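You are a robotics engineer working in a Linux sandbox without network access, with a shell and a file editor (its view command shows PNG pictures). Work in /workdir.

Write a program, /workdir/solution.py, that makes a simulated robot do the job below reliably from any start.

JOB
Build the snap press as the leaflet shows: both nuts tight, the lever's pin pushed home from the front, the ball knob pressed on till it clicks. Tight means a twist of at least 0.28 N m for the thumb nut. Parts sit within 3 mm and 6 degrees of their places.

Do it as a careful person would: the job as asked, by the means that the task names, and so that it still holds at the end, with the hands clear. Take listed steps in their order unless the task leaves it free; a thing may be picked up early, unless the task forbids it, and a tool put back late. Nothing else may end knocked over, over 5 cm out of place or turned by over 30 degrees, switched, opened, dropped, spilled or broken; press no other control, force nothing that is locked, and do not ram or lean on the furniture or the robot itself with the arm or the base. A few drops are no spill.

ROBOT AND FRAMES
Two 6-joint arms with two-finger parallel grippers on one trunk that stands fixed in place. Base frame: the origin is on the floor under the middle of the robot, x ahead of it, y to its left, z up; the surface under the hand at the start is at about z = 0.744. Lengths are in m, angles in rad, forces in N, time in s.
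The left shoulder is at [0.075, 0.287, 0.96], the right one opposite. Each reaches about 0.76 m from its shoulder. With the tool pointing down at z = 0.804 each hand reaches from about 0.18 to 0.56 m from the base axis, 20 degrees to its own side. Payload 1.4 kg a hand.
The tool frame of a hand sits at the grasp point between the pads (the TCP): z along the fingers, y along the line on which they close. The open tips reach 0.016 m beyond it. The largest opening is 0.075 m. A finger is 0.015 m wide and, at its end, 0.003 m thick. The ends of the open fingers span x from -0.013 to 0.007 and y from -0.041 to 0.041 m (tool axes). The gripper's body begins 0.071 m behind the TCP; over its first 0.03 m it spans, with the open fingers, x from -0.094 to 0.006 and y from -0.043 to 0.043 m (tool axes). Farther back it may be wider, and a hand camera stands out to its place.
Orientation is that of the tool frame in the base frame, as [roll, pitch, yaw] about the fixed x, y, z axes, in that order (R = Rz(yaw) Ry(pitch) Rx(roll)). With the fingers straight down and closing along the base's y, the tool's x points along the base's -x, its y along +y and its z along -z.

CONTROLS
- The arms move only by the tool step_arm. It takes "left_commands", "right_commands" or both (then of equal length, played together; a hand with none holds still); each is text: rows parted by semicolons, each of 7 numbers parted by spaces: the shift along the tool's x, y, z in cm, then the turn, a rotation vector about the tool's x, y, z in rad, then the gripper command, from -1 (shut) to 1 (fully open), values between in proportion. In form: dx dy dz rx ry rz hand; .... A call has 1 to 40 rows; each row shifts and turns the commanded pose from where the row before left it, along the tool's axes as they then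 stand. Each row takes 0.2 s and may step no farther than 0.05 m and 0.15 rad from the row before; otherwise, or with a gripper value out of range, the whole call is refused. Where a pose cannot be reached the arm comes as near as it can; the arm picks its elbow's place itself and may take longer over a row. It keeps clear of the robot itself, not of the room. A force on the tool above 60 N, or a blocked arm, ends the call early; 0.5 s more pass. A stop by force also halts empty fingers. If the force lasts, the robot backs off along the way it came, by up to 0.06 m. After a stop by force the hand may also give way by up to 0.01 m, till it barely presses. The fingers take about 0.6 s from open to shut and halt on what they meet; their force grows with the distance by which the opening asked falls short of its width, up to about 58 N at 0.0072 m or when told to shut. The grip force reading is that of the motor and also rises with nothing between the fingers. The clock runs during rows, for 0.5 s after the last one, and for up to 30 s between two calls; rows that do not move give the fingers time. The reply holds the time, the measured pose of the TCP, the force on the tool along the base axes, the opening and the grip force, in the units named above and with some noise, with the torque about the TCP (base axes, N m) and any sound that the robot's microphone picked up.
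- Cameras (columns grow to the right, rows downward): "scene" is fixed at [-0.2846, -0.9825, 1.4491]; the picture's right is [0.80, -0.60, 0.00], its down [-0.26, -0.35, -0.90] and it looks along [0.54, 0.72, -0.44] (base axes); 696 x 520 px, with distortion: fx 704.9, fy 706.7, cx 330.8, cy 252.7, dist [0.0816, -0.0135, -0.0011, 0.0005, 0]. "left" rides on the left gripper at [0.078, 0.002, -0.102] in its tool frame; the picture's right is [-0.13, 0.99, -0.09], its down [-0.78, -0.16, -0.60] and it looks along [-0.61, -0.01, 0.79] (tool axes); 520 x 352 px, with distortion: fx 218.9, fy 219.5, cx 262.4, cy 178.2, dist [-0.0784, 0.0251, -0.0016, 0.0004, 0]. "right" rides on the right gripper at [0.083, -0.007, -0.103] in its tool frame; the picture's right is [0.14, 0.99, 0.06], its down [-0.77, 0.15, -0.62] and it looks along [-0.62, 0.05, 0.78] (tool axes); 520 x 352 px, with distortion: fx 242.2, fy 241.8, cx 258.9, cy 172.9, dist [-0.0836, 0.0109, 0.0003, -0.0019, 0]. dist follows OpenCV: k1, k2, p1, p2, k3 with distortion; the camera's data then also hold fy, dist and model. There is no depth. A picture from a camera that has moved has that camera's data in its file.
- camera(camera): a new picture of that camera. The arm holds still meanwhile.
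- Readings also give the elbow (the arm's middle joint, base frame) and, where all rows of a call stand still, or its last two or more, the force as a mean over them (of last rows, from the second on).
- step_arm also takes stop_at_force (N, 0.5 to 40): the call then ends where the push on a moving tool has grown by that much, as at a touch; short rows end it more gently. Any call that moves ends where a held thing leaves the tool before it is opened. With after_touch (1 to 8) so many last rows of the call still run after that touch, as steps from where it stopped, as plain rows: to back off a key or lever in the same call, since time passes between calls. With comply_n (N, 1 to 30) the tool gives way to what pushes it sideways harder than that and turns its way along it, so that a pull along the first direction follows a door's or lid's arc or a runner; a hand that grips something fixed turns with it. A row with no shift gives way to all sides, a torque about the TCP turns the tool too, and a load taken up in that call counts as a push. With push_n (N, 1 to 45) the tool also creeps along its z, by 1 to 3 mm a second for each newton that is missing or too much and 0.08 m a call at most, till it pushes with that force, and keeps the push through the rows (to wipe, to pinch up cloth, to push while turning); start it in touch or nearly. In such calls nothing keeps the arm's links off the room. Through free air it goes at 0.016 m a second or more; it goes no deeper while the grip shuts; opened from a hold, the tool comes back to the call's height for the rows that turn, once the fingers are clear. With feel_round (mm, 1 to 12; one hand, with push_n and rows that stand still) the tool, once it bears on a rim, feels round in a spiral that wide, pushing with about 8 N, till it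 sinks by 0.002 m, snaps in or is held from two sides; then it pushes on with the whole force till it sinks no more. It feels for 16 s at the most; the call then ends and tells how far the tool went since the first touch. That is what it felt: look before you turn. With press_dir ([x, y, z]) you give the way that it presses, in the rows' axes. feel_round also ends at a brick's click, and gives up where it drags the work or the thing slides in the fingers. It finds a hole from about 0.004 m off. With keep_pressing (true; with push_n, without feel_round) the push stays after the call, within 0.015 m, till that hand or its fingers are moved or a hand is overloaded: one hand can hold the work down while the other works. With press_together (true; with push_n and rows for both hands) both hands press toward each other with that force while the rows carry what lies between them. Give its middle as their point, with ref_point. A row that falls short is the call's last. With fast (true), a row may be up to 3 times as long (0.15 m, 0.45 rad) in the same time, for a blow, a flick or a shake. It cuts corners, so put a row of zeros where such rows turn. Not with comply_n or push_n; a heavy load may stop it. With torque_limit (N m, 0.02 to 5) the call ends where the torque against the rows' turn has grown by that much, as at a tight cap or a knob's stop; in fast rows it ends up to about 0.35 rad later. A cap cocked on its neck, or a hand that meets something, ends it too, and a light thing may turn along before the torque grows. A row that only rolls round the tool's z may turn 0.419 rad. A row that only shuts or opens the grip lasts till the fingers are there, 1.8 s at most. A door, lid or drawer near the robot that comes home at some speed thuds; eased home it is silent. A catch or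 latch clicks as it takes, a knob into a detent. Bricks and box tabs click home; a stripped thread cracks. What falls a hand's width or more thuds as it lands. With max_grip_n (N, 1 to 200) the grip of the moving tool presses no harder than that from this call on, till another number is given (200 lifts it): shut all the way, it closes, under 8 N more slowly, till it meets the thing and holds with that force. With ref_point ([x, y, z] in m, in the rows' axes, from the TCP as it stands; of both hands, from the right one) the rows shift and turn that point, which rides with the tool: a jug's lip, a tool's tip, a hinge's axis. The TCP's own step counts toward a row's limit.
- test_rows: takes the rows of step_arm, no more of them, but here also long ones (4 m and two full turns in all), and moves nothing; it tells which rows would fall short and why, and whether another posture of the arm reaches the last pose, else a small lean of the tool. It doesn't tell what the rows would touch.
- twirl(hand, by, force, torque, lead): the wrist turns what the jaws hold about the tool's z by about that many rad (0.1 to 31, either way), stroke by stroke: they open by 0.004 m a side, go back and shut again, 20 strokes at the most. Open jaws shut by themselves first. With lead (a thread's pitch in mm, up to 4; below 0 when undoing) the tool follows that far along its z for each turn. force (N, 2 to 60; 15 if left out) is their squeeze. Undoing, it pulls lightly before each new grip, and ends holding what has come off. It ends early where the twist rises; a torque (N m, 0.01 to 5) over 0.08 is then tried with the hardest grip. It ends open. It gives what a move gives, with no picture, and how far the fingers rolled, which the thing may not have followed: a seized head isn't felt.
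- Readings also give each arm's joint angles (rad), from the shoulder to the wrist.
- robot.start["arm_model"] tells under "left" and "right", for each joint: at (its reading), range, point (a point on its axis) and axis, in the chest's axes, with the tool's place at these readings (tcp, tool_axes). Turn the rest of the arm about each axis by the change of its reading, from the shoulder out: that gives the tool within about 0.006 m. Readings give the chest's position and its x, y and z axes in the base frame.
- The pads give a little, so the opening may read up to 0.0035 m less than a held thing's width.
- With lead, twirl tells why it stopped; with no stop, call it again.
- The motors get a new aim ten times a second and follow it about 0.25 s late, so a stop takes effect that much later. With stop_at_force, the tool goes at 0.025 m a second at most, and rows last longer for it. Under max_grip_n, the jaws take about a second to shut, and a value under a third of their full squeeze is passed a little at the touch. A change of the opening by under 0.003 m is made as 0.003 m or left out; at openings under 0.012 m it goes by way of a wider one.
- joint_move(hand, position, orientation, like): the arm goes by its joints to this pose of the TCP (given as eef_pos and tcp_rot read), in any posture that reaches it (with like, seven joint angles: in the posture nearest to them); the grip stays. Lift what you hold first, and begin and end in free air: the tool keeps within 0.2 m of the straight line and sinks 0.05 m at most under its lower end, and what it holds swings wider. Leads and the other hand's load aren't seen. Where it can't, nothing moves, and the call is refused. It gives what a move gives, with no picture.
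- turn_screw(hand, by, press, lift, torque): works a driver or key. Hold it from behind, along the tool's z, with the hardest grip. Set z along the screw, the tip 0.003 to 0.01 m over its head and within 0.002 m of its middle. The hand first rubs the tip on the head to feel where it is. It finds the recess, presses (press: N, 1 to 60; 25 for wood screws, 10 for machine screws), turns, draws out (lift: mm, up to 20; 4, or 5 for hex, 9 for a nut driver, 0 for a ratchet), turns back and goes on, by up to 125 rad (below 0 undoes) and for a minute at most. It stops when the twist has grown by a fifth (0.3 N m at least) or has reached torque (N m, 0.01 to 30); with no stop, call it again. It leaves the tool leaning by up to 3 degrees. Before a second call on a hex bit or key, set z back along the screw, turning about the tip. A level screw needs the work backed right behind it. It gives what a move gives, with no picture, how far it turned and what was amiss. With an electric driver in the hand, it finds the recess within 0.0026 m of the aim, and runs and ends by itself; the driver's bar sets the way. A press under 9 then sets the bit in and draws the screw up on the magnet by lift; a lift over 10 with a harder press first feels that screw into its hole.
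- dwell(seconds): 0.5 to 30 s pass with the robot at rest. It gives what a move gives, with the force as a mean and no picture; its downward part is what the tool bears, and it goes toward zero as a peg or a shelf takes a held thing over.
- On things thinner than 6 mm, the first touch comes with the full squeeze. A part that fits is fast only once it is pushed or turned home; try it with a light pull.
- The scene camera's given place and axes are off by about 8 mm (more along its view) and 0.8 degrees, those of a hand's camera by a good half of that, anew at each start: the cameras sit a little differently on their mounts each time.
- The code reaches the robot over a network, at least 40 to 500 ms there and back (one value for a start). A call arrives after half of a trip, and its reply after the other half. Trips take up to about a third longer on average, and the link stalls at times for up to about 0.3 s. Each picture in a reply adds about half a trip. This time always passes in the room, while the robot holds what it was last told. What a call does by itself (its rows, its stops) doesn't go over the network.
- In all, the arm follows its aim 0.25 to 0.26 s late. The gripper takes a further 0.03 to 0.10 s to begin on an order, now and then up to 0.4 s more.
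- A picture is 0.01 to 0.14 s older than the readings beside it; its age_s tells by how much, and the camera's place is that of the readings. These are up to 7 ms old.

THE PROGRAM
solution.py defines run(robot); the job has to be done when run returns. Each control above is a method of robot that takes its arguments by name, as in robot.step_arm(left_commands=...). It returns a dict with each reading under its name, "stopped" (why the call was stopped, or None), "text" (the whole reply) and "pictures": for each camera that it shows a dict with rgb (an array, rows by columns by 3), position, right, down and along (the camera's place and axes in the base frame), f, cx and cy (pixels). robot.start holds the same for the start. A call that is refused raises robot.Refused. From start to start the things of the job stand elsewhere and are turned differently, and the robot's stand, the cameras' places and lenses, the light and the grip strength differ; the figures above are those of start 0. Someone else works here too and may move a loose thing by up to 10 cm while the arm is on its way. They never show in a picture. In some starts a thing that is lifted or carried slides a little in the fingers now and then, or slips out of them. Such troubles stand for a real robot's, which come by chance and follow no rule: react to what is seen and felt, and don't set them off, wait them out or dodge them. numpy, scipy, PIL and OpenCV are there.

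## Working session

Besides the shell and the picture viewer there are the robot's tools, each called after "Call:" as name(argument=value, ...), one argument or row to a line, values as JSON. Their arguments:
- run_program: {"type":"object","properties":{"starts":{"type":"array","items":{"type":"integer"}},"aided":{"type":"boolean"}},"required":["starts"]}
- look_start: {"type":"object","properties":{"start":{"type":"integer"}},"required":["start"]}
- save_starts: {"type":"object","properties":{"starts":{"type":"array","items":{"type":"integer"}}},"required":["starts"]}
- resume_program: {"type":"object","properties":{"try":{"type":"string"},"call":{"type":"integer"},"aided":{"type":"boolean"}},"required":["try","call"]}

Start 0 reads:
time: 0.0
left_eef_pos: [0.2615, 0.0792, 1.0157]
left_tcp_rot: [3.138, 0.003, 3.138]
left_ft_force: [0.5, 0.2, 0.6]
left_ft_torque: [0.03, -0.03, 0.01]
left_width: 0.075
left_grip_force: 0.0
left_joint angles: [0.735, 0.234, 0.0, 1.421, 1.487, 1.576, 0.731]
left_elbow: [0.12, 0.2462, 1.2171]
right_eef_pos: [0.288, -0.1657, 1.0155]
right_tcp_rot: [3.137, -0.004, -3.14]
right_ft_force: [-0.9, -0.5, 0.1]
right_ft_torque: [0.02, 0.02, -0.01]
right_width: 0.075
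right_grip_force: 0.0
right_joint angles: [0.454, 0.129, 0.0, 1.548, 1.466, 1.564, 0.452]
right_elbow: [0.109, -0.2759, 1.2221]
chest position: [0.0, -0.0002, 0.9601]
chest axes: [[1.0, 0.0003, 0.0], [-0.0003, 1.0, 0.0], [0.0, 0.0, 1.0]]
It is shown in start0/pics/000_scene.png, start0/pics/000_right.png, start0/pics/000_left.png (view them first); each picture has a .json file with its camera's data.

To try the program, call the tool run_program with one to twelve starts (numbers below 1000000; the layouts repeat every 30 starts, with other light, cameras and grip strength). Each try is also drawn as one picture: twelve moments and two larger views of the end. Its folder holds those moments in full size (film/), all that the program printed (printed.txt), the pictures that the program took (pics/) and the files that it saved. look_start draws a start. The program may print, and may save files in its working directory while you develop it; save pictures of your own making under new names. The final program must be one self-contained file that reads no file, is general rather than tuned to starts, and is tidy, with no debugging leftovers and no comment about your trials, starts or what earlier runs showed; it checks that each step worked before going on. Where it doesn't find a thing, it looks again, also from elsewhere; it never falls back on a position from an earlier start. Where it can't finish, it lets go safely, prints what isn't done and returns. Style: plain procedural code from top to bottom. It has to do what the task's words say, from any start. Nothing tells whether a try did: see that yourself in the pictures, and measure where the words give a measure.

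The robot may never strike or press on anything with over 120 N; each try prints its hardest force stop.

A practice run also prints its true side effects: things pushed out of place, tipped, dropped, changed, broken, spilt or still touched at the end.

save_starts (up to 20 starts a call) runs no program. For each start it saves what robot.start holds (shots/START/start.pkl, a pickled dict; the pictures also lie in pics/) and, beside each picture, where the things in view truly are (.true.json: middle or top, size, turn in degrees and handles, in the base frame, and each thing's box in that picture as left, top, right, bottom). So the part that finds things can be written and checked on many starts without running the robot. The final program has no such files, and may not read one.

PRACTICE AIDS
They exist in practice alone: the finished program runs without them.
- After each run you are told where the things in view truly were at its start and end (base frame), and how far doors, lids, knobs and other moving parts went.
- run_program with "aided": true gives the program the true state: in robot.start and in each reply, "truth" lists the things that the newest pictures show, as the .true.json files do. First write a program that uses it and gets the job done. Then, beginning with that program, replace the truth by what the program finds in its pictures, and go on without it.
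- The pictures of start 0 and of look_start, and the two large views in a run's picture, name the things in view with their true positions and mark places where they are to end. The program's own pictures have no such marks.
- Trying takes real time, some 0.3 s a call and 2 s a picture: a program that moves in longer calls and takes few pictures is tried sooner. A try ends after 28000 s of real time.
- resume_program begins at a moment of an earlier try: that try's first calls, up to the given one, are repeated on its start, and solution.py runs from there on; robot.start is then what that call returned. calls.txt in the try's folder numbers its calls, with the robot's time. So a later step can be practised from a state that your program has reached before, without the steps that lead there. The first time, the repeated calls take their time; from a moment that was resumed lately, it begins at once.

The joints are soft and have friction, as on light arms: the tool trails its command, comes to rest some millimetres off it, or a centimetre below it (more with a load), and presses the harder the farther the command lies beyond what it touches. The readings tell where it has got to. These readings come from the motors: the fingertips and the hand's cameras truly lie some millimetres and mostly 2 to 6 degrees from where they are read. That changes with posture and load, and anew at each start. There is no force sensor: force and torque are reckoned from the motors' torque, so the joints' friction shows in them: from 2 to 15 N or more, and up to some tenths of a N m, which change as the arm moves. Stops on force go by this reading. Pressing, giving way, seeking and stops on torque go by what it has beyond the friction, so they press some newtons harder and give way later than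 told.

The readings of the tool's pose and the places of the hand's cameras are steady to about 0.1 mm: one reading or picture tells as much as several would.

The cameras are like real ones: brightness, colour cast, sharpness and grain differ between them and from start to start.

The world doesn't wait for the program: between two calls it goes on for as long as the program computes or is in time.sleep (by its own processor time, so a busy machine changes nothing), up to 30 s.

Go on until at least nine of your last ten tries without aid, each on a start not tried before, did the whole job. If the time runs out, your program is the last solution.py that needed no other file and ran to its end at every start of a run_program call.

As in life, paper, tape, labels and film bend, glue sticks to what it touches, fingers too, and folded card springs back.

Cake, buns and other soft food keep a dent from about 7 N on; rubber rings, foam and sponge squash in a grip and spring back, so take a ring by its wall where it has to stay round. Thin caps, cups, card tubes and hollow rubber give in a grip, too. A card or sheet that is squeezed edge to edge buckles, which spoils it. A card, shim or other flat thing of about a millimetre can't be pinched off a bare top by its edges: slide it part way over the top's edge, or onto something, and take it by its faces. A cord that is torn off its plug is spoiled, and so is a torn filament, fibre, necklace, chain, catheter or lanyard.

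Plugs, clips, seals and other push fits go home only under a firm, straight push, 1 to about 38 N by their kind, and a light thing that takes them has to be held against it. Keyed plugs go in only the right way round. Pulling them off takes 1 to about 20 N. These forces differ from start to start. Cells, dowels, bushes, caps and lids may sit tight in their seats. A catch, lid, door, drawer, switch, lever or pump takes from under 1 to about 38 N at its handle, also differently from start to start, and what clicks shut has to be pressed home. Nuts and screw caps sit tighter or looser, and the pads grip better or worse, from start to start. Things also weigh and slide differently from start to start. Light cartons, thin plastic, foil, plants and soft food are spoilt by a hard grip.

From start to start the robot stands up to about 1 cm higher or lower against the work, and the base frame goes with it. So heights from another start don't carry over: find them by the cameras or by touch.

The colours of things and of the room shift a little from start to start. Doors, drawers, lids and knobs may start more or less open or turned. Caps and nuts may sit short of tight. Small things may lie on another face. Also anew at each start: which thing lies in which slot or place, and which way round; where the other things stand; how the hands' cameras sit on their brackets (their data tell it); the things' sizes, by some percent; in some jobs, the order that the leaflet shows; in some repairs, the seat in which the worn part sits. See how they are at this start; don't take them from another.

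View /workdir/start0/pics/000_scene.png

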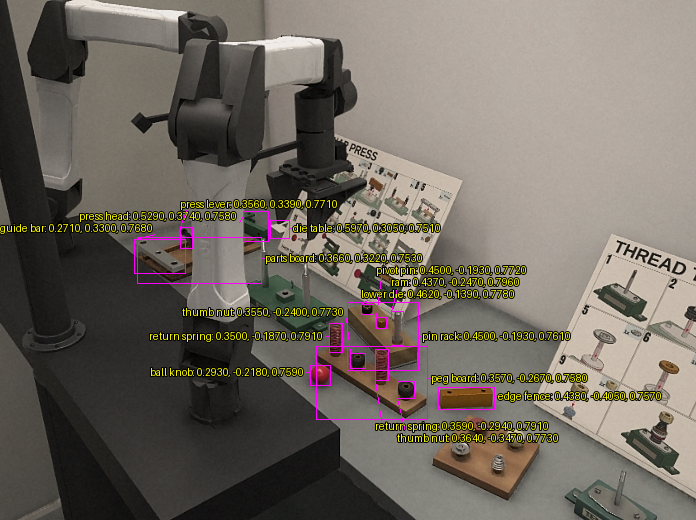

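View /workdir/start0/pics/000_right.png

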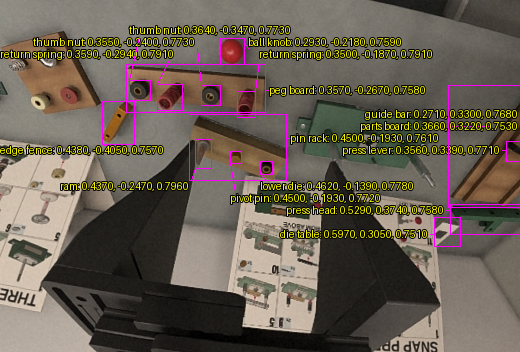

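View /workdir/start0/pics/000_left.png

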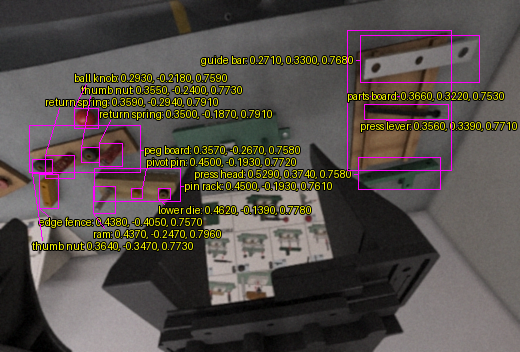

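```bash
cd /workdir; ls -laR . | head -50; cat start0/pics/*.json; nproc; free -g; python3 -V; pip list 2>/dev/null
```

```text
.:
total 16
drwxr-xr-x  4 agent agent 4096 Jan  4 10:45 .
drwxr-xr-x 22 root  root  4096 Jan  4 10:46 ..
drwxr-xr-x  2 agent agent 4096 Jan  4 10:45 pics
drwxr-xr-x  3 agent agent 4096 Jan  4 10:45 start0

./pics:
total 8
drwxr-xr-x 2 agent agent 4096 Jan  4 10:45 .
drwxr-xr-x 4 agent agent 4096 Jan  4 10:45 ..

./start0:
total 12
drwxr-xr-x 3 agent agent 4096 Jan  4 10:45 .
drwxr-xr-x 4 agent agent 4096 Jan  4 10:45 ..
drwxr-xr-x 2 agent agent 4096 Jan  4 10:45 pics

./start0/pics:
total 1136
drwxr-xr-x 2 agent agent   4096 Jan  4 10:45 .
drwxr-xr-x 3 agent agent   4096 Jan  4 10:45 ..
-rw-r--r-- 1 agent agent    278 Jan  1  1970 000_left.json
-rw-r--r-- 1 agent agent 286551 Jan  1  1970 000_left.png
-rw-r--r-- 1 agent agent    278 Jan  1  1970 000_right.json
-rw-r--r-- 1 agent agent 305449 Jan  1  1970 000_right.png
-rw-r--r-- 1 agent agent    279 Jan  1  1970 000_scene.json
-rw-r--r-- 1 agent agent 544783 Jan  1  1970 000_scene.png
{"position": [0.1819, 0.0806, 1.1176], "right": [0.1342, 0.9862, 0.0969], "down": [0.7772, -0.1654, 0.6072], "along": [0.6148, -0.0062, -0.7886], "f": 218.9, "cx": 262.4, "cy": 178.2, "fy": 219.5, "dist": [-0.0784, 0.0251, -0.0016, 0.0004, 0], "model": "radial", "age_s": 0.031}{"position": [0.205, -0.1739, 1.1175], "right": [-0.1455, 0.9881, -0.0501], "down": [0.7702, 0.1449, 0.6211], "along": [0.6209, 0.0517, -0.7821], "f": 242.2, "cx": 258.9, "cy": 172.9, "fy": 241.8, "dist": [-0.0836, 0.0109, 0.0003, -0.0019, 0], "model": "radial", "age_s": 0.052}{"position": [-0.2846, -0.9825, 1.4491], "right": [0.8016, -0.5978, 0.0], "down": [-0.2633, -0.3531, -0.8978], "along": [0.5367, 0.7197, -0.4404], "f": 704.9, "cx": 330.8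, "cy": 252.7, "fy": 706.7, "dist": [0.0816, -0.0135, -0.0011, 0.0005, 0], "model": "radial", "age_s": 0.118}2
               total        used        free      shared  buff/cache   available
Mem:               3           0           3           0           0           3
Swap:              0           0           0
Python 3.13.15
```

Call:
save_starts(
  starts=[0,1,2,3,4,5,6,7,8,9,10,11,12,13,14,15,16,17,18,19],
)

```text
shots/0: start.pkl, pics/000_scene.true.json, pics/000_right.true.json, pics/000_left.true.json
shots/1: start.pkl, pics/000_scene.true.json, pics/000_right.true.json, pics/000_left.true.json
shots/2: start.pkl, pics/000_scene.true.json, pics/000_right.true.json, pics/000_left.true.json
shots/3: start.pkl, pics/000_scene.true.json, pics/000_right.true.json, pics/000_left.true.json
shots/4: start.pkl, pics/000_scene.true.json, pics/000_right.true.json, pics/000_left.true.json
shots/5: start.pkl, pics/000_scene.true.json, pics/000_right.true.json, pics/000_left.true.json
shots/6: start.pkl, pics/000_scene.true.json, pics/000_right.true.json, pics/000_left.true.json
shots/7: start.pkl, pics/000_scene.true.json, pics/000_right.true.json, pics/000_left.true.json
shots/8: start.pkl, pics/000_scene.true.json, pics/000_right.true.json, pics/000_left.true.json
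shots/9: start.pkl, pics/000_scene.true.json, pics/000_right.true.json, pics/000_left.true.json
shots/10: start.pkl, pics/000_scene.true.json, pics/000_right.true.json, pics/000_left.true.json
shots/11: start.pkl, pics/000_scene.true.json, pics/000_right.true.json, pics/000_left.true.json
shots/12: start.pkl, pics/000_scene.true.json, pics/000_right.true.json, pics/000_left.true.json
shots/13: start.pkl, pics/000_scene.true.json, pics/000_right.true.json, pics/000_left.true.json
shots/14: start.pkl, pics/000_scene.true.json, pics/000_right.true.json, pics/000_left.true.json
shots/15: start.pkl, pics/000_scene.true.json, pics/000_right.true.json, pics/000_left.true.json
shots/16: start.pkl, pics/000_scene.true.json, pics/000_right.true.json, pics/000_left.true.json
shots/17: start.pkl, pics/000_scene.true.json, pics/000_right.true.json, pics/000_left.true.json
shots/18: start.pkl, pics/000_scene.true.json, pics/000_right.true.json, pics/000_left.true.json
shots/19: start.pkl, pics/000_scene.true.json, pics/000_right.true.json, pics/000_left.true.json
```

Call:
look_start(
  start=1,
)

```text
time: 0.0
left_eef_pos: [0.3024, 0.1446, 1.0083]
left_tcp_rot: [3.14, 0.009, 3.14]
left_ft_force: [0.5, 0.2, -0.2]
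left_ft_torque: [-0.02, 0.03, 0.01]
left_width: 0.0749
left_grip_force: 0.0
left_joint angles: [0.499, 0.204, 0.0, 1.485, 1.445, 1.576, 0.497]
left_elbow: [0.125, 0.265, 1.218]
right_eef_pos: [0.2632, -0.464, 1.0057]
right_tcp_rot: [-3.131, -0.004, 3.138]
right_ft_force: [-0.9, 0.0, 0.1]
right_ft_torque: [-0.01, -0.03, -0.02]
right_width: 0.0749
right_grip_force: 0.0
right_joint angles: [-0.579, 0.094, 0.0, 1.625, 1.419, 1.581, -0.576]
right_elbow: [0.0968, -0.325, 1.223]
chest position: [-0.0001, -0.0, 0.9599]
chest axes: [[1.0, -0.0003, 0.0], [0.0003, 1.0, 0.0], [0.0, 0.0, 1.0]]
pictures: runs/002_start1/pics/000_scene.png, runs/002_start1/pics/000_right.png, runs/002_start1/pics/000_left.png
```

```bash
cd /workdir; ls shots/0 shots/0/pics; cat shots/0/pics/000_scene.true.json; echo; cat shots/0/pics/000_left.true.json; echo; python3 -c "
import pickle
d=pickle.load(open('shots/0/start.pkl','rb'))
for k,v in d.items():
    if k!='pictures': print(k,':',v)
    else:
        for c in v: print(c,{kk:(vv if kk!='rgb' else vv.shape) for kk,vv in v[c].items()})
"; python3 -c "
import numpy, scipy, cv2, PIL; print(numpy.__version__, scipy.__version__, cv2.__version__, PIL.__version__)"; python3 -c "import matplotlib"; which gcc g++
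```

```text
shots/0:
pics
start.pkl

shots/0/pics:
000_left.json
000_left.png
000_left.true.json
000_right.json
000_right.png
000_right.true.json
000_scene.json
000_scene.png
000_scene.true.json
{"time_s": 0.0, "things": [{"name": "die table", "centre": [0.597, 0.305, 0.751], "size": [0.08, 0.05, 0.013], "yaw": -5.0, "tilt": 0, "foot_top_z": [0.744, 0.757], "box": [270, 220, 289, 238]}, {"name": "edge fence", "centre": [0.438, -0.405, 0.757], "size": [0.08, 0.015, 0.026], "yaw": 146.0, "tilt": 0, "foot_top_z": [0.744, 0.77], "box": [438, 387, 494, 409]}, {"name": "lower die", "centre": [0.462, -0.139, 0.778], "size": [0.021, 0.021, 0.023], "yaw": -177.0, "tilt": 0, "foot_top_z": [0.766, 0.789], "box": [361, 304, 373, 314]}, {"name": "return spring", "centre": [0.35, -0.187, 0.791], "size": [0.02, 0.019, 0.048], "yaw": -85.0, "tilt": 0, "foot_top_z": [0.767, 0.815], "box": [329, 323, 342, 352]}, {"name": "return spring", "centre": [0.359, -0.294, 0.791], "size": [0.02, 0.019, 0.048], "yaw": -85.0, "tilt": 0, "foot_top_z": [0.767, 0.815], "box": [375, 349, 388, 380]}, {"name": "guide bar", "centre": [0.271, 0.33, 0.768], "size": [0.168, 0.029, 0.011], "yaw": 93.0, "tilt": 0, "foot_top_z": [0.763, 0.774], "box": [134, 239, 185, 273]}, {"name": "ram", "centre": [0.437, -0.247, 0.796], "size": [0.019, 0.019, 0.084], "yaw": -131.0, "tilt": 0, "foot_top_z": [0.754, 0.838], "box": [391, 311, 403, 345]}, {"name": "press head", "centre": [0.529, 0.374, 0.758], "size": [0.168, 0.029, 0.056], "yaw": 97.0, "tilt": 90, "foot_top_z": [0.744, 0.773], "box": [243, 211, 268, 241]}, {"name": "press lever", "centre": [0.356, 0.339, 0.771], "size": [0.017, 0.015, 0.159], "yaw": 48.0, "tilt": 90, "foot_top_z": [0.763, 0.78], "box": [180, 227, 192, 248]}, {"name": "pivot pin", "centre": [0.45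, -0.193, 0.772], "size": [0.017, 0.017, 0.039], "yaw": -35.0, "tilt": 0, "foot_top_z": [0.753, 0.792], "box": [376, 317, 386, 328]}, {"name": "thumb nut", "centre": [0.355, -0.24, 0.773], "size": [0.027, 0.027, 0.012], "yaw": -68.0, "tilt": 0, "foot_top_z": [0.767, 0.779], "box": [350, 353, 365, 368]}, {"name": "thumb nut", "centre": [0.364, -0.347, 0.773], "size": [0.027, 0.027, 0.012], "yaw": -134.0, "tilt": 0, "foot_top_z": [0.767, 0.779], "box": [397, 381, 414, 398]}, {"name": "ball knob", "centre": [0.293, -0.218, 0.759], "size": [0.032, 0.031, 0.029], "yaw": -75.0, "tilt": 0, "foot_top_z": [0.744, 0.773], "box": [310, 365, 330, 385]}, {"name": "peg board", "centre": [0.357, -0.267, 0.758], "size": [0.206, 0.05, 0.028], "yaw": -85.0, "tilt": 0, "foot_top_z": [0.744, 0.772], "box": [316, 346, 427, 419]}, {"name": "pin rack", "centre": [0.45, -0.193, 0.761], "size": [0.16, 0.053, 0.034], "yaw": -103.0, "tilt": 0, "foot_top_z": [0.744, 0.778], "box": [347, 302, 418, 370]}, {"name": "parts board", "centre": [0.366, 0.322, 0.753], "size": [0.141, 0.234, 0.018], "yaw": -85.0, "tilt": 0, "foot_top_z": [0.744, 0.763], "box": [137, 237, 261, 283]}]}
{"time_s": 0.0, "things": [{"name": "die table", "centre": [0.597, 0.305, 0.751], "size": [0.08, 0.05, 0.013], "yaw": -5.0, "tilt": 0, "foot_top_z": [0.744, 0.757]}, {"name": "edge fence", "centre": [0.438, -0.405, 0.757], "size": [0.08, 0.015, 0.026], "yaw": 146.0, "tilt": 0, "foot_top_z": [0.744, 0.77], "box": [39, 174, 58, 208]}, {"name": "lower die", "centre": [0.462, -0.139, 0.778], "size": [0.021, 0.021, 0.023], "yaw": -177.0, "tilt": 0, "foot_top_z": [0.766, 0.789], "box": [158, 188, 170, 199]}, {"name": "return spring", "centre": [0.35, -0.187, 0.791], "size": [0.02, 0.019, 0.048], "yaw": -85.0, "tilt": 0, "foot_top_z":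 [0.767, 0.815], "box": [99, 143, 122, 166]}, {"name": "return spring", "centre": [0.359, -0.294, 0.791], "size": [0.02, 0.019, 0.048], "yaw": -85.0, "tilt": 0, "foot_top_z": [0.767, 0.815], "box": [45, 155, 74, 178]}, {"name": "guide bar", "centre": [0.271, 0.33, 0.768], "size": [0.168, 0.029, 0.011], "yaw": 93.0, "tilt": 0, "foot_top_z": [0.763, 0.774], "box": [360, 35, 479, 82]}, {"name": "ram", "centre": [0.437, -0.247, 0.796], "size": [0.019, 0.019, 0.084], "yaw": -131.0, "tilt": 0, "foot_top_z": [0.754, 0.838], "box": [93, 186, 115, 213]}, {"name": "press head", "centre": [0.529, 0.374, 0.758], "size": [0.168, 0.029, 0.056], "yaw": 97.0, "tilt": 90, "foot_top_z": [0.744, 0.773], "box": [358, 157, 440, 189]}, {"name": "press lever", "centre": [0.356, 0.339, 0.771], "size": [0.017, 0.015, 0.159], "yaw": 48.0, "tilt": 90, "foot_top_z": [0.763, 0.78], "box": [364, 104, 448, 119]}, {"name": "pivot pin", "centre": [0.45, -0.193, 0.772], "size": [0.017, 0.017, 0.039], "yaw": -35.0, "tilt": 0, "foot_top_z": [0.753, 0.792], "box": [131, 188, 142, 198]}, {"name": "thumb nut", "centre": [0.355, -0.24, 0.773], "size": [0.027, 0.027, 0.012], "yaw": -68.0, "tilt": 0, "foot_top_z": [0.767, 0.779], "box": [81, 147, 99, 162]}, {"name": "thumb nut", "centre": [0.364, -0.347, 0.773], "size": [0.027, 0.027, 0.012], "yaw": -134.0, "tilt": 0, "foot_top_z": [0.767, 0.779], "box": [32, 159, 52, 173]}, {"name": "ball knob", "centre": [0.293, -0.218, 0.759], "size": [0.032, 0.031, 0.029], "yaw": -75.0, "tilt": 0, "foot_top_z": [0.744, 0.773], "box": [74, 108, 98, 128]}, {"name": "peg board", "centre": [0.357, -0.267, 0.758], "size": [0.206, 0.05, 0.028], "yaw": -85.0, "tilt": 0, "foot_top_z": [0.744, 0.772], "box": [29, 125, 140, 172]}, {"name": "pin rack", "centre": [0.45, -0.193, 0.761],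 "size": [0.16, 0.053, 0.034], "yaw": -103.0, "tilt": 0, "foot_top_z": [0.744, 0.778], "box": [94, 168, 180, 201]}, {"name": "parts board", "centre": [0.366, 0.322, 0.753], "size": [0.141, 0.234, 0.018], "yaw": -85.0, "tilt": 0, "foot_top_z": [0.744, 0.763], "box": [347, 30, 451, 170]}]}
stopped : None
text : time: 0.0
left_eef_pos: [0.2615, 0.0792, 1.0157]
left_tcp_rot: [3.138, 0.003, 3.138]
left_ft_force: [0.5, 0.2, 0.6]
left_ft_torque: [0.03, -0.03, 0.01]
left_width: 0.075
left_grip_force: 0.0
left_joint angles: [0.735, 0.234, 0.0, 1.421, 1.487, 1.576, 0.731]
left_elbow: [0.12, 0.2462, 1.2171]
right_eef_pos: [0.288, -0.1657, 1.0155]
right_tcp_rot: [3.137, -0.004, -3.14]
right_ft_force: [-0.9, -0.5, 0.1]
right_ft_torque: [0.02, 0.02, -0.01]
right_width: 0.075
right_grip_force: 0.0
right_joint angles: [0.454, 0.129, 0.0, 1.548, 1.466, 1.564, 0.452]
right_elbow: [0.109, -0.2759, 1.2221]
chest position: [0.0, -0.0002, 0.9601]
chest axes: [[1.0, 0.0003, 0.0], [-0.0003, 1.0, 0.0], [0.0, 0.0, 1.0]]
time : 0.0
left_eef_pos : [0.2615, 0.0792, 1.0157]
left_tcp_rot : [3.138, 0.003, 3.138]
left_ft_force : [0.5, 0.2, 0.6]
left_ft_torque : [0.03, -0.03, 0.01]
left_width : 0.075
left_grip_force : 0.0
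left_joint angles : [0.735, 0.234, 0.0, 1.421, 1.487, 1.576, 0.731]
left_elbow : [0.12, 0.2462, 1.2171]
right_eef_pos : [0.288, -0.1657, 1.0155]
right_tcp_rot : [3.137, -0.004, -3.14]
right_ft_force : [-0.9, -0.5, 0.1]
right_ft_torque : [0.02, 0.02, -0.01]
right_width : 0.075
right_grip_force : 0.0
right_joint angles : [0.454, 0.129, 0.0, 1.548, 1.466, 1.564, 0.452]
right_elbow : [0.109, -0.2759, 1.2221]
chest position : [0.0, -0.0002, 0.9601]
chest axes : [[1.0, 0.0003, 0.0], [-0.0003, 1.0, 0.0], [0.0, 0.0, 1.0]]
scene {'position': array([-0.2846, -0.9825,  1.4491]), 'right': array([ 0.8016, -0.5978,  0.    ]), 'down': array([-0.2633, -0.3531, -0.8978]), 'along': array([ 0.5367,  0.7197, -0.4404]), 'f': 704.9, 'cx': 330.8, 'cy': 252.7, 'fy': 706.7, 'dist': array([ 0.0816, -0.0135, -0.0011,  0.0005,  0.    ]), 'model': 'radial', 'age_s': 0.118, 'rgb': (520, 696, 3)}
right {'position': array([ 0.205 , -0.1739,  1.1175]), 'right': array([-0.1455,  0.9881, -0.0501]), 'down': array([0.7702, 0.1449, 0.6211]), 'along': array([ 0.6209,  0.0517, -0.7821]), 'f': 242.2, 'cx': 258.9, 'cy': 172.9, 'fy': 241.8, 'dist': array([-0.0836,  0.0109,  0.0003, -0.0019,  0.    ]), 'model': 'radial', 'age_s': 0.052, 'rgb': (352, 520, 3)}
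left {'position': array([0.1819, 0.0806, 1.1176]), 'right': array([0.1342, 0.9862, 0.0969]), 'down': array([ 0.7772, -0.1654,  0.6072]), 'along': array([ 0.6148, -0.0062, -0.7886]), 'f': 218.9, 'cx': 262.4, 'cy': 178.2, 'fy': 219.5, 'dist': array([-0.0784,  0.0251, -0.0016,  0.0004,  0.    ]), 'model': 'radial', 'age_s': 0.031, 'rgb': (352, 520, 3)}
arm_model : {'left': {'at': [0.73548, 0.23318, 0.0, 1.42157, 1.48737, 1.57551, 0.73094], 'range': [[-2.58309, 3.01942], [-1.53589, 2.05949], [0.0, 0.0], [0.03491, 3.05433], [-1.53589, 1.53589], [0.03491, 3.10669], [-2.05949, 2.05949]], 'point': [[0.06, 0.3, -0.0409], [0.0748, 0.2866, 0.0], [0.0748, 0.2866, 0.0], [0.12, 0.2456, 0.2569], [0.3048, 0.0785, 0.2961], [0.3341, 0.052, 0.2221], [0.3049, 0.0786, 0.1868]], 'axis': [[0.0, 0.0, -1.0], [0.6709, 0.7415, 0.0], [0.0, 0.0, 0.0], [0.6709, 0.7415, 0.0], [0.6709, 0.7415, 0.0], [0.7415, -0.6709, -0.0004], [-0.0028, -0.0038, 1.0]], 'slides': [False, False, False, False, False, False, False], 'tcp': [0.2613, 0.0793, 0.0557], 'tool_axes': [[-1.0, 0.0046, -0.0028], [0.0046, 1.0, 0.0038], [0.0028, 0.0038, -1.0]]}, 'right': {'at': [0.45466, 0.12898, 0.0, 1.54793, 1.46608, 1.56382, 0.45239], 'range': [[-2.58309, 3.01942], [-1.53589, 2.05949], [0.0, 0.0], [0.03491, 3.05433], [-1.53589, 1.53589], [0.03491, 3.10669], [-2.05949, 2.05949]], 'point': [[0.06, -0.3, -0.0409], [0.078, -0.2912, 0.0], [0.078, -0.2912, 0.0], [0.1084, -0.2763, 0.2618], [0.333, -0.1665, 0.2955], [0.3684, -0.1492, 0.2215], [0.3328, -0.1664, 0.1862]], 'axis': [[0.0, 0.0, 1.0], [-0.4391, 0.8984, 0.0], [0.0, 0.0, 0.0], [-0.4391, 0.8984, 0.0], [-0.4391, 0.8984, 0.0], [-0.8984, -0.4391, 0.0014], [-0.0043, 0.0058, -1.0]], 'slides': [False, False, False, False, False, False, False], 'tcp': [0.2882, -0.1657, 0.0554], 'tool_axes':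 [[-1.0, -0.0023, 0.0043], [-0.0022, 1.0, 0.0058], [-0.0043, 0.0058, -1.0]]}}
2.3.5 1.16.1 4.12.0 12.3.0Traceback (most recent call last):
  File "<string>", line 1, in <module>
    import matplotlib
ModuleNotFoundError: No module named 'matplotlib'
which: no gcc in (/usr/local/sbin:/usr/local/bin:/usr/sbin:/usr/bin:/sbin:/bin)
which: no g++ in (/usr/local/sbin:/usr/local/bin:/usr/sbin:/usr/bin:/sbin:/bin)
```

View /workdir/runs/002_start1/pics/000_scene.png

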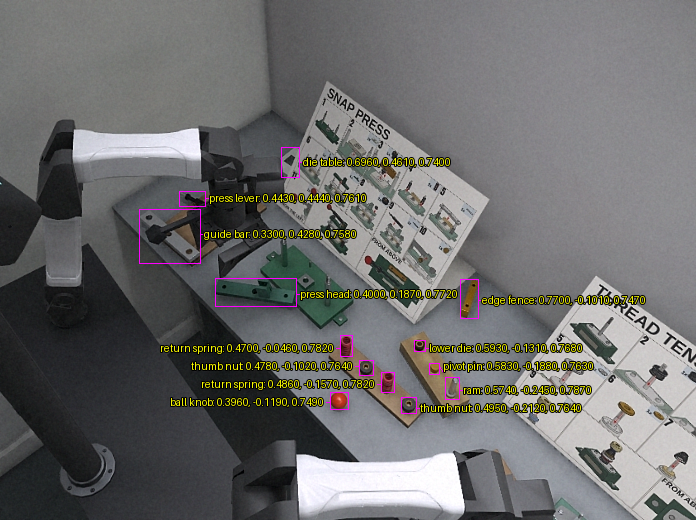

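Call:
save_starts(
  starts=[20,21,22,23,24,25,26,27,28,29,30,31,32,33,60,61,62,63],
)

```text
shots/20: start.pkl, pics/000_scene.true.json, pics/000_right.true.json, pics/000_left.true.json
shots/21: start.pkl, pics/000_scene.true.json, pics/000_right.true.json, pics/000_left.true.json
shots/22: start.pkl, pics/000_scene.true.json, pics/000_right.true.json, pics/000_left.true.json
shots/23: start.pkl, pics/000_scene.true.json, pics/000_right.true.json, pics/000_left.true.json
shots/24: start.pkl, pics/000_scene.true.json, pics/000_right.true.json, pics/000_left.true.json
shots/25: start.pkl, pics/000_scene.true.json, pics/000_right.true.json, pics/000_left.true.json
shots/26: start.pkl, pics/000_scene.true.json, pics/000_right.true.json, pics/000_left.true.json
shots/27: start.pkl, pics/000_scene.true.json, pics/000_right.true.json, pics/000_left.true.json
shots/28: start.pkl, pics/000_scene.true.json, pics/000_right.true.json, pics/000_left.true.json
shots/29: start.pkl, pics/000_scene.true.json, pics/000_right.true.json, pics/000_left.true.json
shots/30: start.pkl, pics/000_scene.true.json, pics/000_right.true.json, pics/000_left.true.json
shots/31: start.pkl, pics/000_scene.true.json, pics/000_right.true.json, pics/000_left.true.json
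shots/32: start.pkl, pics/000_scene.true.json, pics/000_right.true.json, pics/000_left.true.json
shots/33: start.pkl, pics/000_scene.true.json, pics/000_right.true.json, pics/000_left.true.json
shots/60: start.pkl, pics/000_scene.true.json, pics/000_right.true.json, pics/000_left.true.json
shots/61: start.pkl, pics/000_scene.true.json, pics/000_right.true.json, pics/000_left.true.json
shots/62: start.pkl, pics/000_scene.true.json, pics/000_right.true.json, pics/000_left.true.json
shots/63: start.pkl, pics/000_scene.true.json, pics/000_right.true.json, pics/000_left.true.json
```

```bash
cd /workdir; mkdir -p tools view; cat > tools/tab.py <<'E'
import json,sys,glob,os,collections
def truth(s):
    d={}
    for c in ('scene','left','right'):
        for t in json.load(open(f'shots/{s}/pics/000_{c}.true.json'))['things']:
            d[(t['name'],tuple(t['centre']))]=t
    return list(d.values())
if __name__=='__main__':
    S=sorted(int(x) for x in os.listdir('shots'))
    for n in sys.argv[1:]:
        print(n)
        for s in S:
            for t in truth(s):
                if t['name']==n: print(s,t['centre'],t['size'],t['yaw'],t['tilt'],t['foot_top_z'],{k:v for k,v in t.items() if k not in('name','centre','size','yaw','tilt','foot_top_z','box')} or '')
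    print(collections.Counter(t['name'] for s in S for t in truth(s)))
E
python3 tools/tab.py "die table" "edge fence" "press head"
```

```text
die table
0 [0.597, 0.305, 0.751] [0.08, 0.05, 0.013] -5.0 0 [0.744, 0.757] 
1 [0.696, 0.461, 0.74] [0.084, 0.052, 0.014] 12.0 0 [0.733, 0.747] 
2 [0.451, 0.172, 0.752] [0.084, 0.052, 0.014] -159.0 0 [0.745, 0.759] 
3 [0.322, 0.197, 0.757] [0.082, 0.051, 0.014] -96.0 0 [0.75, 0.763] 
4 [0.772, 0.32, 0.738] [0.081, 0.05, 0.013] 53.0 0 [0.731, 0.744] 
5 [0.73, 0.428, 0.744] [0.08, 0.05, 0.013] 178.0 0 [0.737, 0.75] 
6 [0.628, 0.377, 0.741] [0.083, 0.052, 0.014] -50.0 0 [0.734, 0.748] 
7 [0.662, 0.275, 0.753] [0.081, 0.05, 0.013] 56.0 0 [0.746, 0.76] 
8 [0.638, 0.301, 0.752] [0.083, 0.051, 0.014] -10.0 0 [0.745, 0.759] 
9 [0.667, 0.374, 0.75] [0.083, 0.051, 0.014] -124.0 0 [0.743, 0.757] 
10 [0.712, 0.332, 0.746] [0.078, 0.049, 0.013] 93.0 0 [0.74, 0.753] 
11 [0.464, 0.17, 0.737] [0.082, 0.051, 0.014] 179.0 0 [0.73, 0.744] 
12 [0.68, 0.392, 0.752] [0.084, 0.052, 0.014] -156.0 0 [0.745, 0.759] 
13 [0.671, 0.377, 0.749] [0.082, 0.051, 0.014] -109.0 0 [0.742, 0.755] 
14 [0.59, 0.374, 0.747] [0.081, 0.05, 0.014] 68.0 0 [0.74, 0.753] 
15 [0.5, 0.255, 0.749] [0.083, 0.052, 0.014] 3.0 0 [0.742, 0.756] 
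16 [0.665, 0.318, 0.752] [0.082, 0.051, 0.014] -22.0 0 [0.745, 0.758] 
17 [0.741, 0.347, 0.746] [0.082, 0.051, 0.014] 19.0 0 [0.739, 0.753] 
18 [0.723, 0.219, 0.737] [0.082, 0.051, 0.014] -164.0 0 [0.73, 0.744] 
19 [0.548, 0.378, 0.744] [0.08, 0.049, 0.013] 134.0 0 [0.738, 0.751] 
20 [0.61, 0.469, 0.751] [0.081, 0.05, 0.013] -66.0 0 [0.744, 0.757] 
21 [0.58, 0.331, 0.738] [0.081, 0.05, 0.014] 31.0 0 [0.732, 0.745] 
22 [0.621, 0.354, 0.744] [0.078, 0.048, 0.013] 4.0 0 [0.737, 0.75] 
23 [0.733, 0.295, 0.741] [0.082, 0.051, 0.014] -89.0 0 [0.734, 0.748] 
24 [0.678, 0.345, 0.749] [0.083, 0.051, 0.014] 178.0 0 [0.742, 0.755] 
25 [0.703, 0.229, 0.746] [0.08, 0.05, 0.013] 16.0 0 [0.739, 0.753] 
26 [0.613, 0.577, 0.754] [0.079, 0.049, 0.013] -44.0 0 [0.747, 0.76] 
27 [0.327, 0.272, 0.739] [0.082, 0.051, 0.014] -6.0 0 [0.732, 0.746] 
28 [0.642, 0.254, 0.743] [0.082, 0.051, 0.014] 0.0 0 [0.736, 0.75] 
29 [0.52, 0.471, 0.738] [0.081, 0.05, 0.014] -49.0 0 [0.731, 0.744] 
30 [0.597, 0.305, 0.751] [0.08, 0.05, 0.013] -5.0 0 [0.744, 0.757] 
31 [0.696, 0.461, 0.74] [0.084, 0.052, 0.014] 12.0 0 [0.733, 0.747] 
32 [0.451, 0.172, 0.752] [0.084, 0.052, 0.014] -159.0 0 [0.745, 0.759] 
33 [0.322, 0.197, 0.757] [0.082, 0.051, 0.014] -96.0 0 [0.75, 0.763] 
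60 [0.597, 0.305, 0.751] [0.08, 0.05, 0.013] -5.0 0 [0.744, 0.757] 
61 [0.696, 0.461, 0.74] [0.084, 0.052, 0.014] 12.0 0 [0.733, 0.747] 
62 [0.451, 0.172, 0.752] [0.084, 0.052, 0.014] -159.0 0 [0.745, 0.759] 
63 [0.322, 0.197, 0.757] [0.082, 0.051, 0.014] -96.0 0 [0.75, 0.763] 
edge fence
0 [0.438, -0.405, 0.757] [0.08, 0.015, 0.026] 146.0 0 [0.744, 0.77] 
1 [0.77, -0.101, 0.747] [0.084, 0.016, 0.027] 31.0 0 [0.733, 0.76] 
2 [0.556, -0.412, 0.759] [0.084, 0.016, 0.027] -179.0 0 [0.745, 0.772] 
3 [0.345, -0.054, 0.763] [0.082, 0.016, 0.026] -124.0 0 [0.75, 0.776] 
4 [0.624, -0.344, 0.744] [0.081, 0.015, 0.026] 57.0 0 [0.731, 0.757] 
5 [0.337, -0.399, 0.75] [0.08, 0.015, 0.026] 130.0 0 [0.737, 0.763] 
6 [0.319, -0.406, 0.747] [0.083, 0.016, 0.027] -144.0 0 [0.734, 0.761] 
7 [0.654, -0.359, 0.759] [0.081, 0.015, 0.026] 123.0 0 [0.746, 0.772] 
8 [0.593, -0.401, 0.758] [0.083, 0.016, 0.027] -149.0 0 [0.745, 0.772] 
9 [0.615, -0.344, 0.756] [0.083, 0.016, 0.027] 72.0 0 [0.743, 0.769] 
10 [0.365, -0.336, 0.752] [0.078, 0.015, 0.025] 91.0 0 [0.74, 0.765] 
11 [0.453, -0.435, 0.743] [0.082, 0.016, 0.027] -156.0 0 [0.73, 0.757] 
12 [0.586, -0.219, 0.759] [0.084, 0.016, 0.027] -148.0 0 [0.746, 0.772] 
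13 [0.682, -0.312, 0.755] [0.082, 0.016, 0.026] 104.0 0 [0.742, 0.768] 
14 [0.581, -0.231, 0.753] [0.081, 0.015, 0.026] 169.0 0 [0.74, 0.766] 
15 [0.667, -0.208, 0.756] [0.083, 0.016, 0.027] -164.0 0 [0.742, 0.769] 
16 [0.49, -0.409, 0.758] [0.082, 0.016, 0.026] 74.0 0 [0.745, 0.771] 
17 [0.584, -0.309, 0.752] [0.082, 0.016, 0.026] 19.0 0 [0.739, 0.765] 
18 [0.581, -0.517, 0.744] [0.082, 0.016, 0.026] -26.0 0 [0.73, 0.757] 
19 [0.571, -0.246, 0.751] [0.08, 0.015, 0.026] 23.0 0 [0.738, 0.763] 
20 [0.638, -0.217, 0.757] [0.081, 0.015, 0.026] 143.0 0 [0.744, 0.77] 
21 [0.615, -0.331, 0.745] [0.081, 0.016, 0.026] -136.0 0 [0.732, 0.758] 
22 [0.588, -0.363, 0.75] [0.078, 0.015, 0.025] -89.0 0 [0.737, 0.762] 
23 [0.557, -0.437, 0.748] [0.082, 0.016, 0.026] 6.0 0 [0.734, 0.761] 
24 [0.662, -0.305, 0.755] [0.083, 0.016, 0.027] -30.0 0 [0.742, 0.768] 
25 [0.281, -0.393, 0.752] [0.08, 0.015, 0.026] -5.0 0 [0.74, 0.765] 
26 [0.676, -0.167, 0.76] [0.079, 0.015, 0.025] 6.0 0 [0.747, 0.773] 
27 [0.584, -0.18, 0.745] [0.082, 0.016, 0.026] -16.0 0 [0.732, 0.759] 
28 [0.616, -0.461, 0.749] [0.082, 0.016, 0.027] -12.0 0 [0.736, 0.762] 
29 [0.553, -0.111, 0.744] [0.081, 0.016, 0.026] -136.0 0 [0.731, 0.757] 
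30 [0.438, -0.405, 0.757] [0.08, 0.015, 0.026] 146.0 0 [0.744, 0.77] 
31 [0.77, -0.101, 0.747] [0.084, 0.016, 0.027] 31.0 0 [0.733, 0.76] 
32 [0.556, -0.412, 0.759] [0.084, 0.016, 0.027] -179.0 0 [0.745, 0.772] 
33 [0.345, -0.054, 0.763] [0.082, 0.016, 0.026] -124.0 0 [0.75, 0.776] 
60 [0.438, -0.405, 0.757] [0.08, 0.015, 0.026] 146.0 0 [0.744, 0.77] 
61 [0.77, -0.101, 0.747] [0.084, 0.016, 0.027] 31.0 0 [0.733, 0.76] 
62 [0.556, -0.412, 0.759] [0.084, 0.016, 0.027] -179.0 0 [0.745, 0.772] 
63 [0.345, -0.054, 0.763] [0.082, 0.016, 0.026] -124.0 0 [0.75, 0.776] 
press head
0 [0.529, 0.374, 0.758] [0.168, 0.029, 0.056] 97.0 90 [0.744, 0.773] 
1 [0.4, 0.187, 0.772] [0.176, 0.03, 0.058] -50.0 9 [0.733, 0.811] 
2 [0.614, 0.387, 0.774] [0.175, 0.03, 0.058] -74.0 0 [0.745, 0.803] 
3 [0.392, 0.152, 0.796] [0.173, 0.029, 0.057] -75.0 0 [0.767, 0.825] 
4 [0.466, 0.158, 0.77] [0.169, 0.029, 0.056] 83.0 7 [0.731, 0.809] 
5 [0.429, 0.157, 0.765] [0.169, 0.029, 0.056] -151.0 0 [0.737, 0.793] 
6 [0.333, 0.115, 0.773] [0.174, 0.03, 0.058] -57.0 9 [0.734, 0.812] 
7 [0.359, 0.069, 0.785] [0.17, 0.029, 0.056] 43.0 9 [0.746, 0.823] 
8 [0.635, 0.297, 0.788] [0.174, 0.03, 0.058] -109.0 0 [0.759, 0.817] 
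9 [0.633, 0.41, 0.771] [0.174, 0.03, 0.058] 49.0 0 [0.743, 0.8] 
10 [0.568, 0.198, 0.785] [0.164, 0.028, 0.054] 80.0 0 [0.758, 0.812] 
11 [0.61, 0.387, 0.759] [0.173, 0.029, 0.057] -20.0 0 [0.73, 0.787] 
12 [0.556, 0.494, 0.76] [0.175, 0.03, 0.058] 152.0 90 [0.745, 0.775] 
13 [0.585, 0.415, 0.778] [0.172, 0.029, 0.057] 129.0 5 [0.742, 0.814] 
14 [0.483, 0.446, 0.784] [0.17, 0.029, 0.056] 136.0 15 [0.74, 0.829] 
15 [0.397, 0.238, 0.78] [0.175, 0.03, 0.058] -162.0 5 [0.742, 0.817] 
16 [0.473, 0.397, 0.782] [0.172, 0.029, 0.057] -100.0 6 [0.745, 0.819] 
17 [0.506, 0.195, 0.768] [0.171, 0.029, 0.057] 175.0 0 [0.739, 0.796] 
18 [0.56, 0.28, 0.769] [0.172, 0.029, 0.057] -159.0 9 [0.73, 0.808] 
19 [0.491, 0.426, 0.775] [0.167, 0.028, 0.055] -77.0 7 [0.738, 0.812] 
20 [0.457, 0.459, 0.776] [0.169, 0.029, 0.056] -143.0 4 [0.744, 0.808] 
21 [0.465, 0.349, 0.777] [0.171, 0.029, 0.057] -70.0 6 [0.739, 0.815] 
22 [0.422, 0.054, 0.781] [0.163, 0.028, 0.054] -51.0 0 [0.754, 0.808] 
23 [0.582, 0.318, 0.763] [0.172, 0.029, 0.057] 165.0 0 [0.734, 0.791] 
24 [0.548, 0.389, 0.781] [0.173, 0.029, 0.057] 177.0 9 [0.742, 0.82] 
25 [0.573, 0.271, 0.777] [0.168, 0.029, 0.056] -128.0 7 [0.739, 0.814] 
26 [0.353, 0.29, 0.775] [0.166, 0.028, 0.055] -178.0 0 [0.747, 0.802] 
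27 [0.402, 0.063, 0.778] [0.172, 0.029, 0.057] -30.0 0 [0.75, 0.807] 
28 [0.633, 0.307, 0.775] [0.173, 0.029, 0.057] 85.0 7 [0.736, 0.814] 
29 [0.448, 0.549, 0.767] [0.17, 0.029, 0.056] -38.0 6 [0.731, 0.804] 
30 [0.543, 0.369, 0.758] [0.168, 0.029, 0.056] 91.0 90 [0.744, 0.773] 
31 [0.398, 0.187, 0.772] [0.176, 0.03, 0.058] -50.0 9 [0.733, 0.811] 
32 [0.614, 0.387, 0.774] [0.175, 0.03, 0.058] -74.0 0 [0.745, 0.803] 
33 [0.392, 0.152, 0.796] [0.173, 0.029, 0.057] -75.0 0 [0.767, 0.825] 
60 [0.527, 0.374, 0.758] [0.168, 0.029, 0.056] 97.0 90 [0.744, 0.773] 
61 [0.4, 0.187, 0.772] [0.176, 0.03, 0.058] -50.0 9 [0.733, 0.811] 
62 [0.614, 0.387, 0.774] [0.175, 0.03, 0.058] -74.0 0 [0.745, 0.803] 
63 [0.392, 0.152, 0.796] [0.173, 0.029, 0.057] -75.0 0 [0.767, 0.825] 
Counter({'return spring': 76, 'thumb nut': 76, 'die table': 38, 'edge fence': 38, 'lower die': 38, 'guide bar': 38, 'ram': 38, 'press head': 38, 'press lever': 38, 'pivot pin': 38, 'ball knob': 38, 'peg board': 25, 'tension disc': 24, 'pin rack': 19, 'cone spring': 18, 'parts board': 11, 'tension nut': 11, 'felt washer': 3, 'leaflet': 2})
```

```bash
cd /workdir; cat > tools/mont.py <<'E'
import pickle,sys,numpy as np,cv2
cam=sys.argv[1]; out=sys.argv[2]; S=[int(x) for x in sys.argv[3:]]
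ims=[]
for s in S:
    d=pickle.load(open(f'shots/{s}/start.pkl','rb'))
    im=d['pictures'][cam]['rgb'][:,:,::-1].copy()
    cv2.putText(im,str(s),(5,25),0,1,(0,255,255),2)
    ims.append(im)
n=2 if len(ims)<=4 else 3
while len(ims)%n: ims.append(ims[0]*0)
cv2.imwrite(out,np.vstack([np.hstack(ims[i:i+n]) for i in range(0,len(ims),n)]))
E
python3 tools/mont.py scene view/a.png 1 2 3 4 5 6;  python3 tools/mont.py left view/b.png 1 2 3 4 5 6 7 8 9
```

```text
(no output)
```

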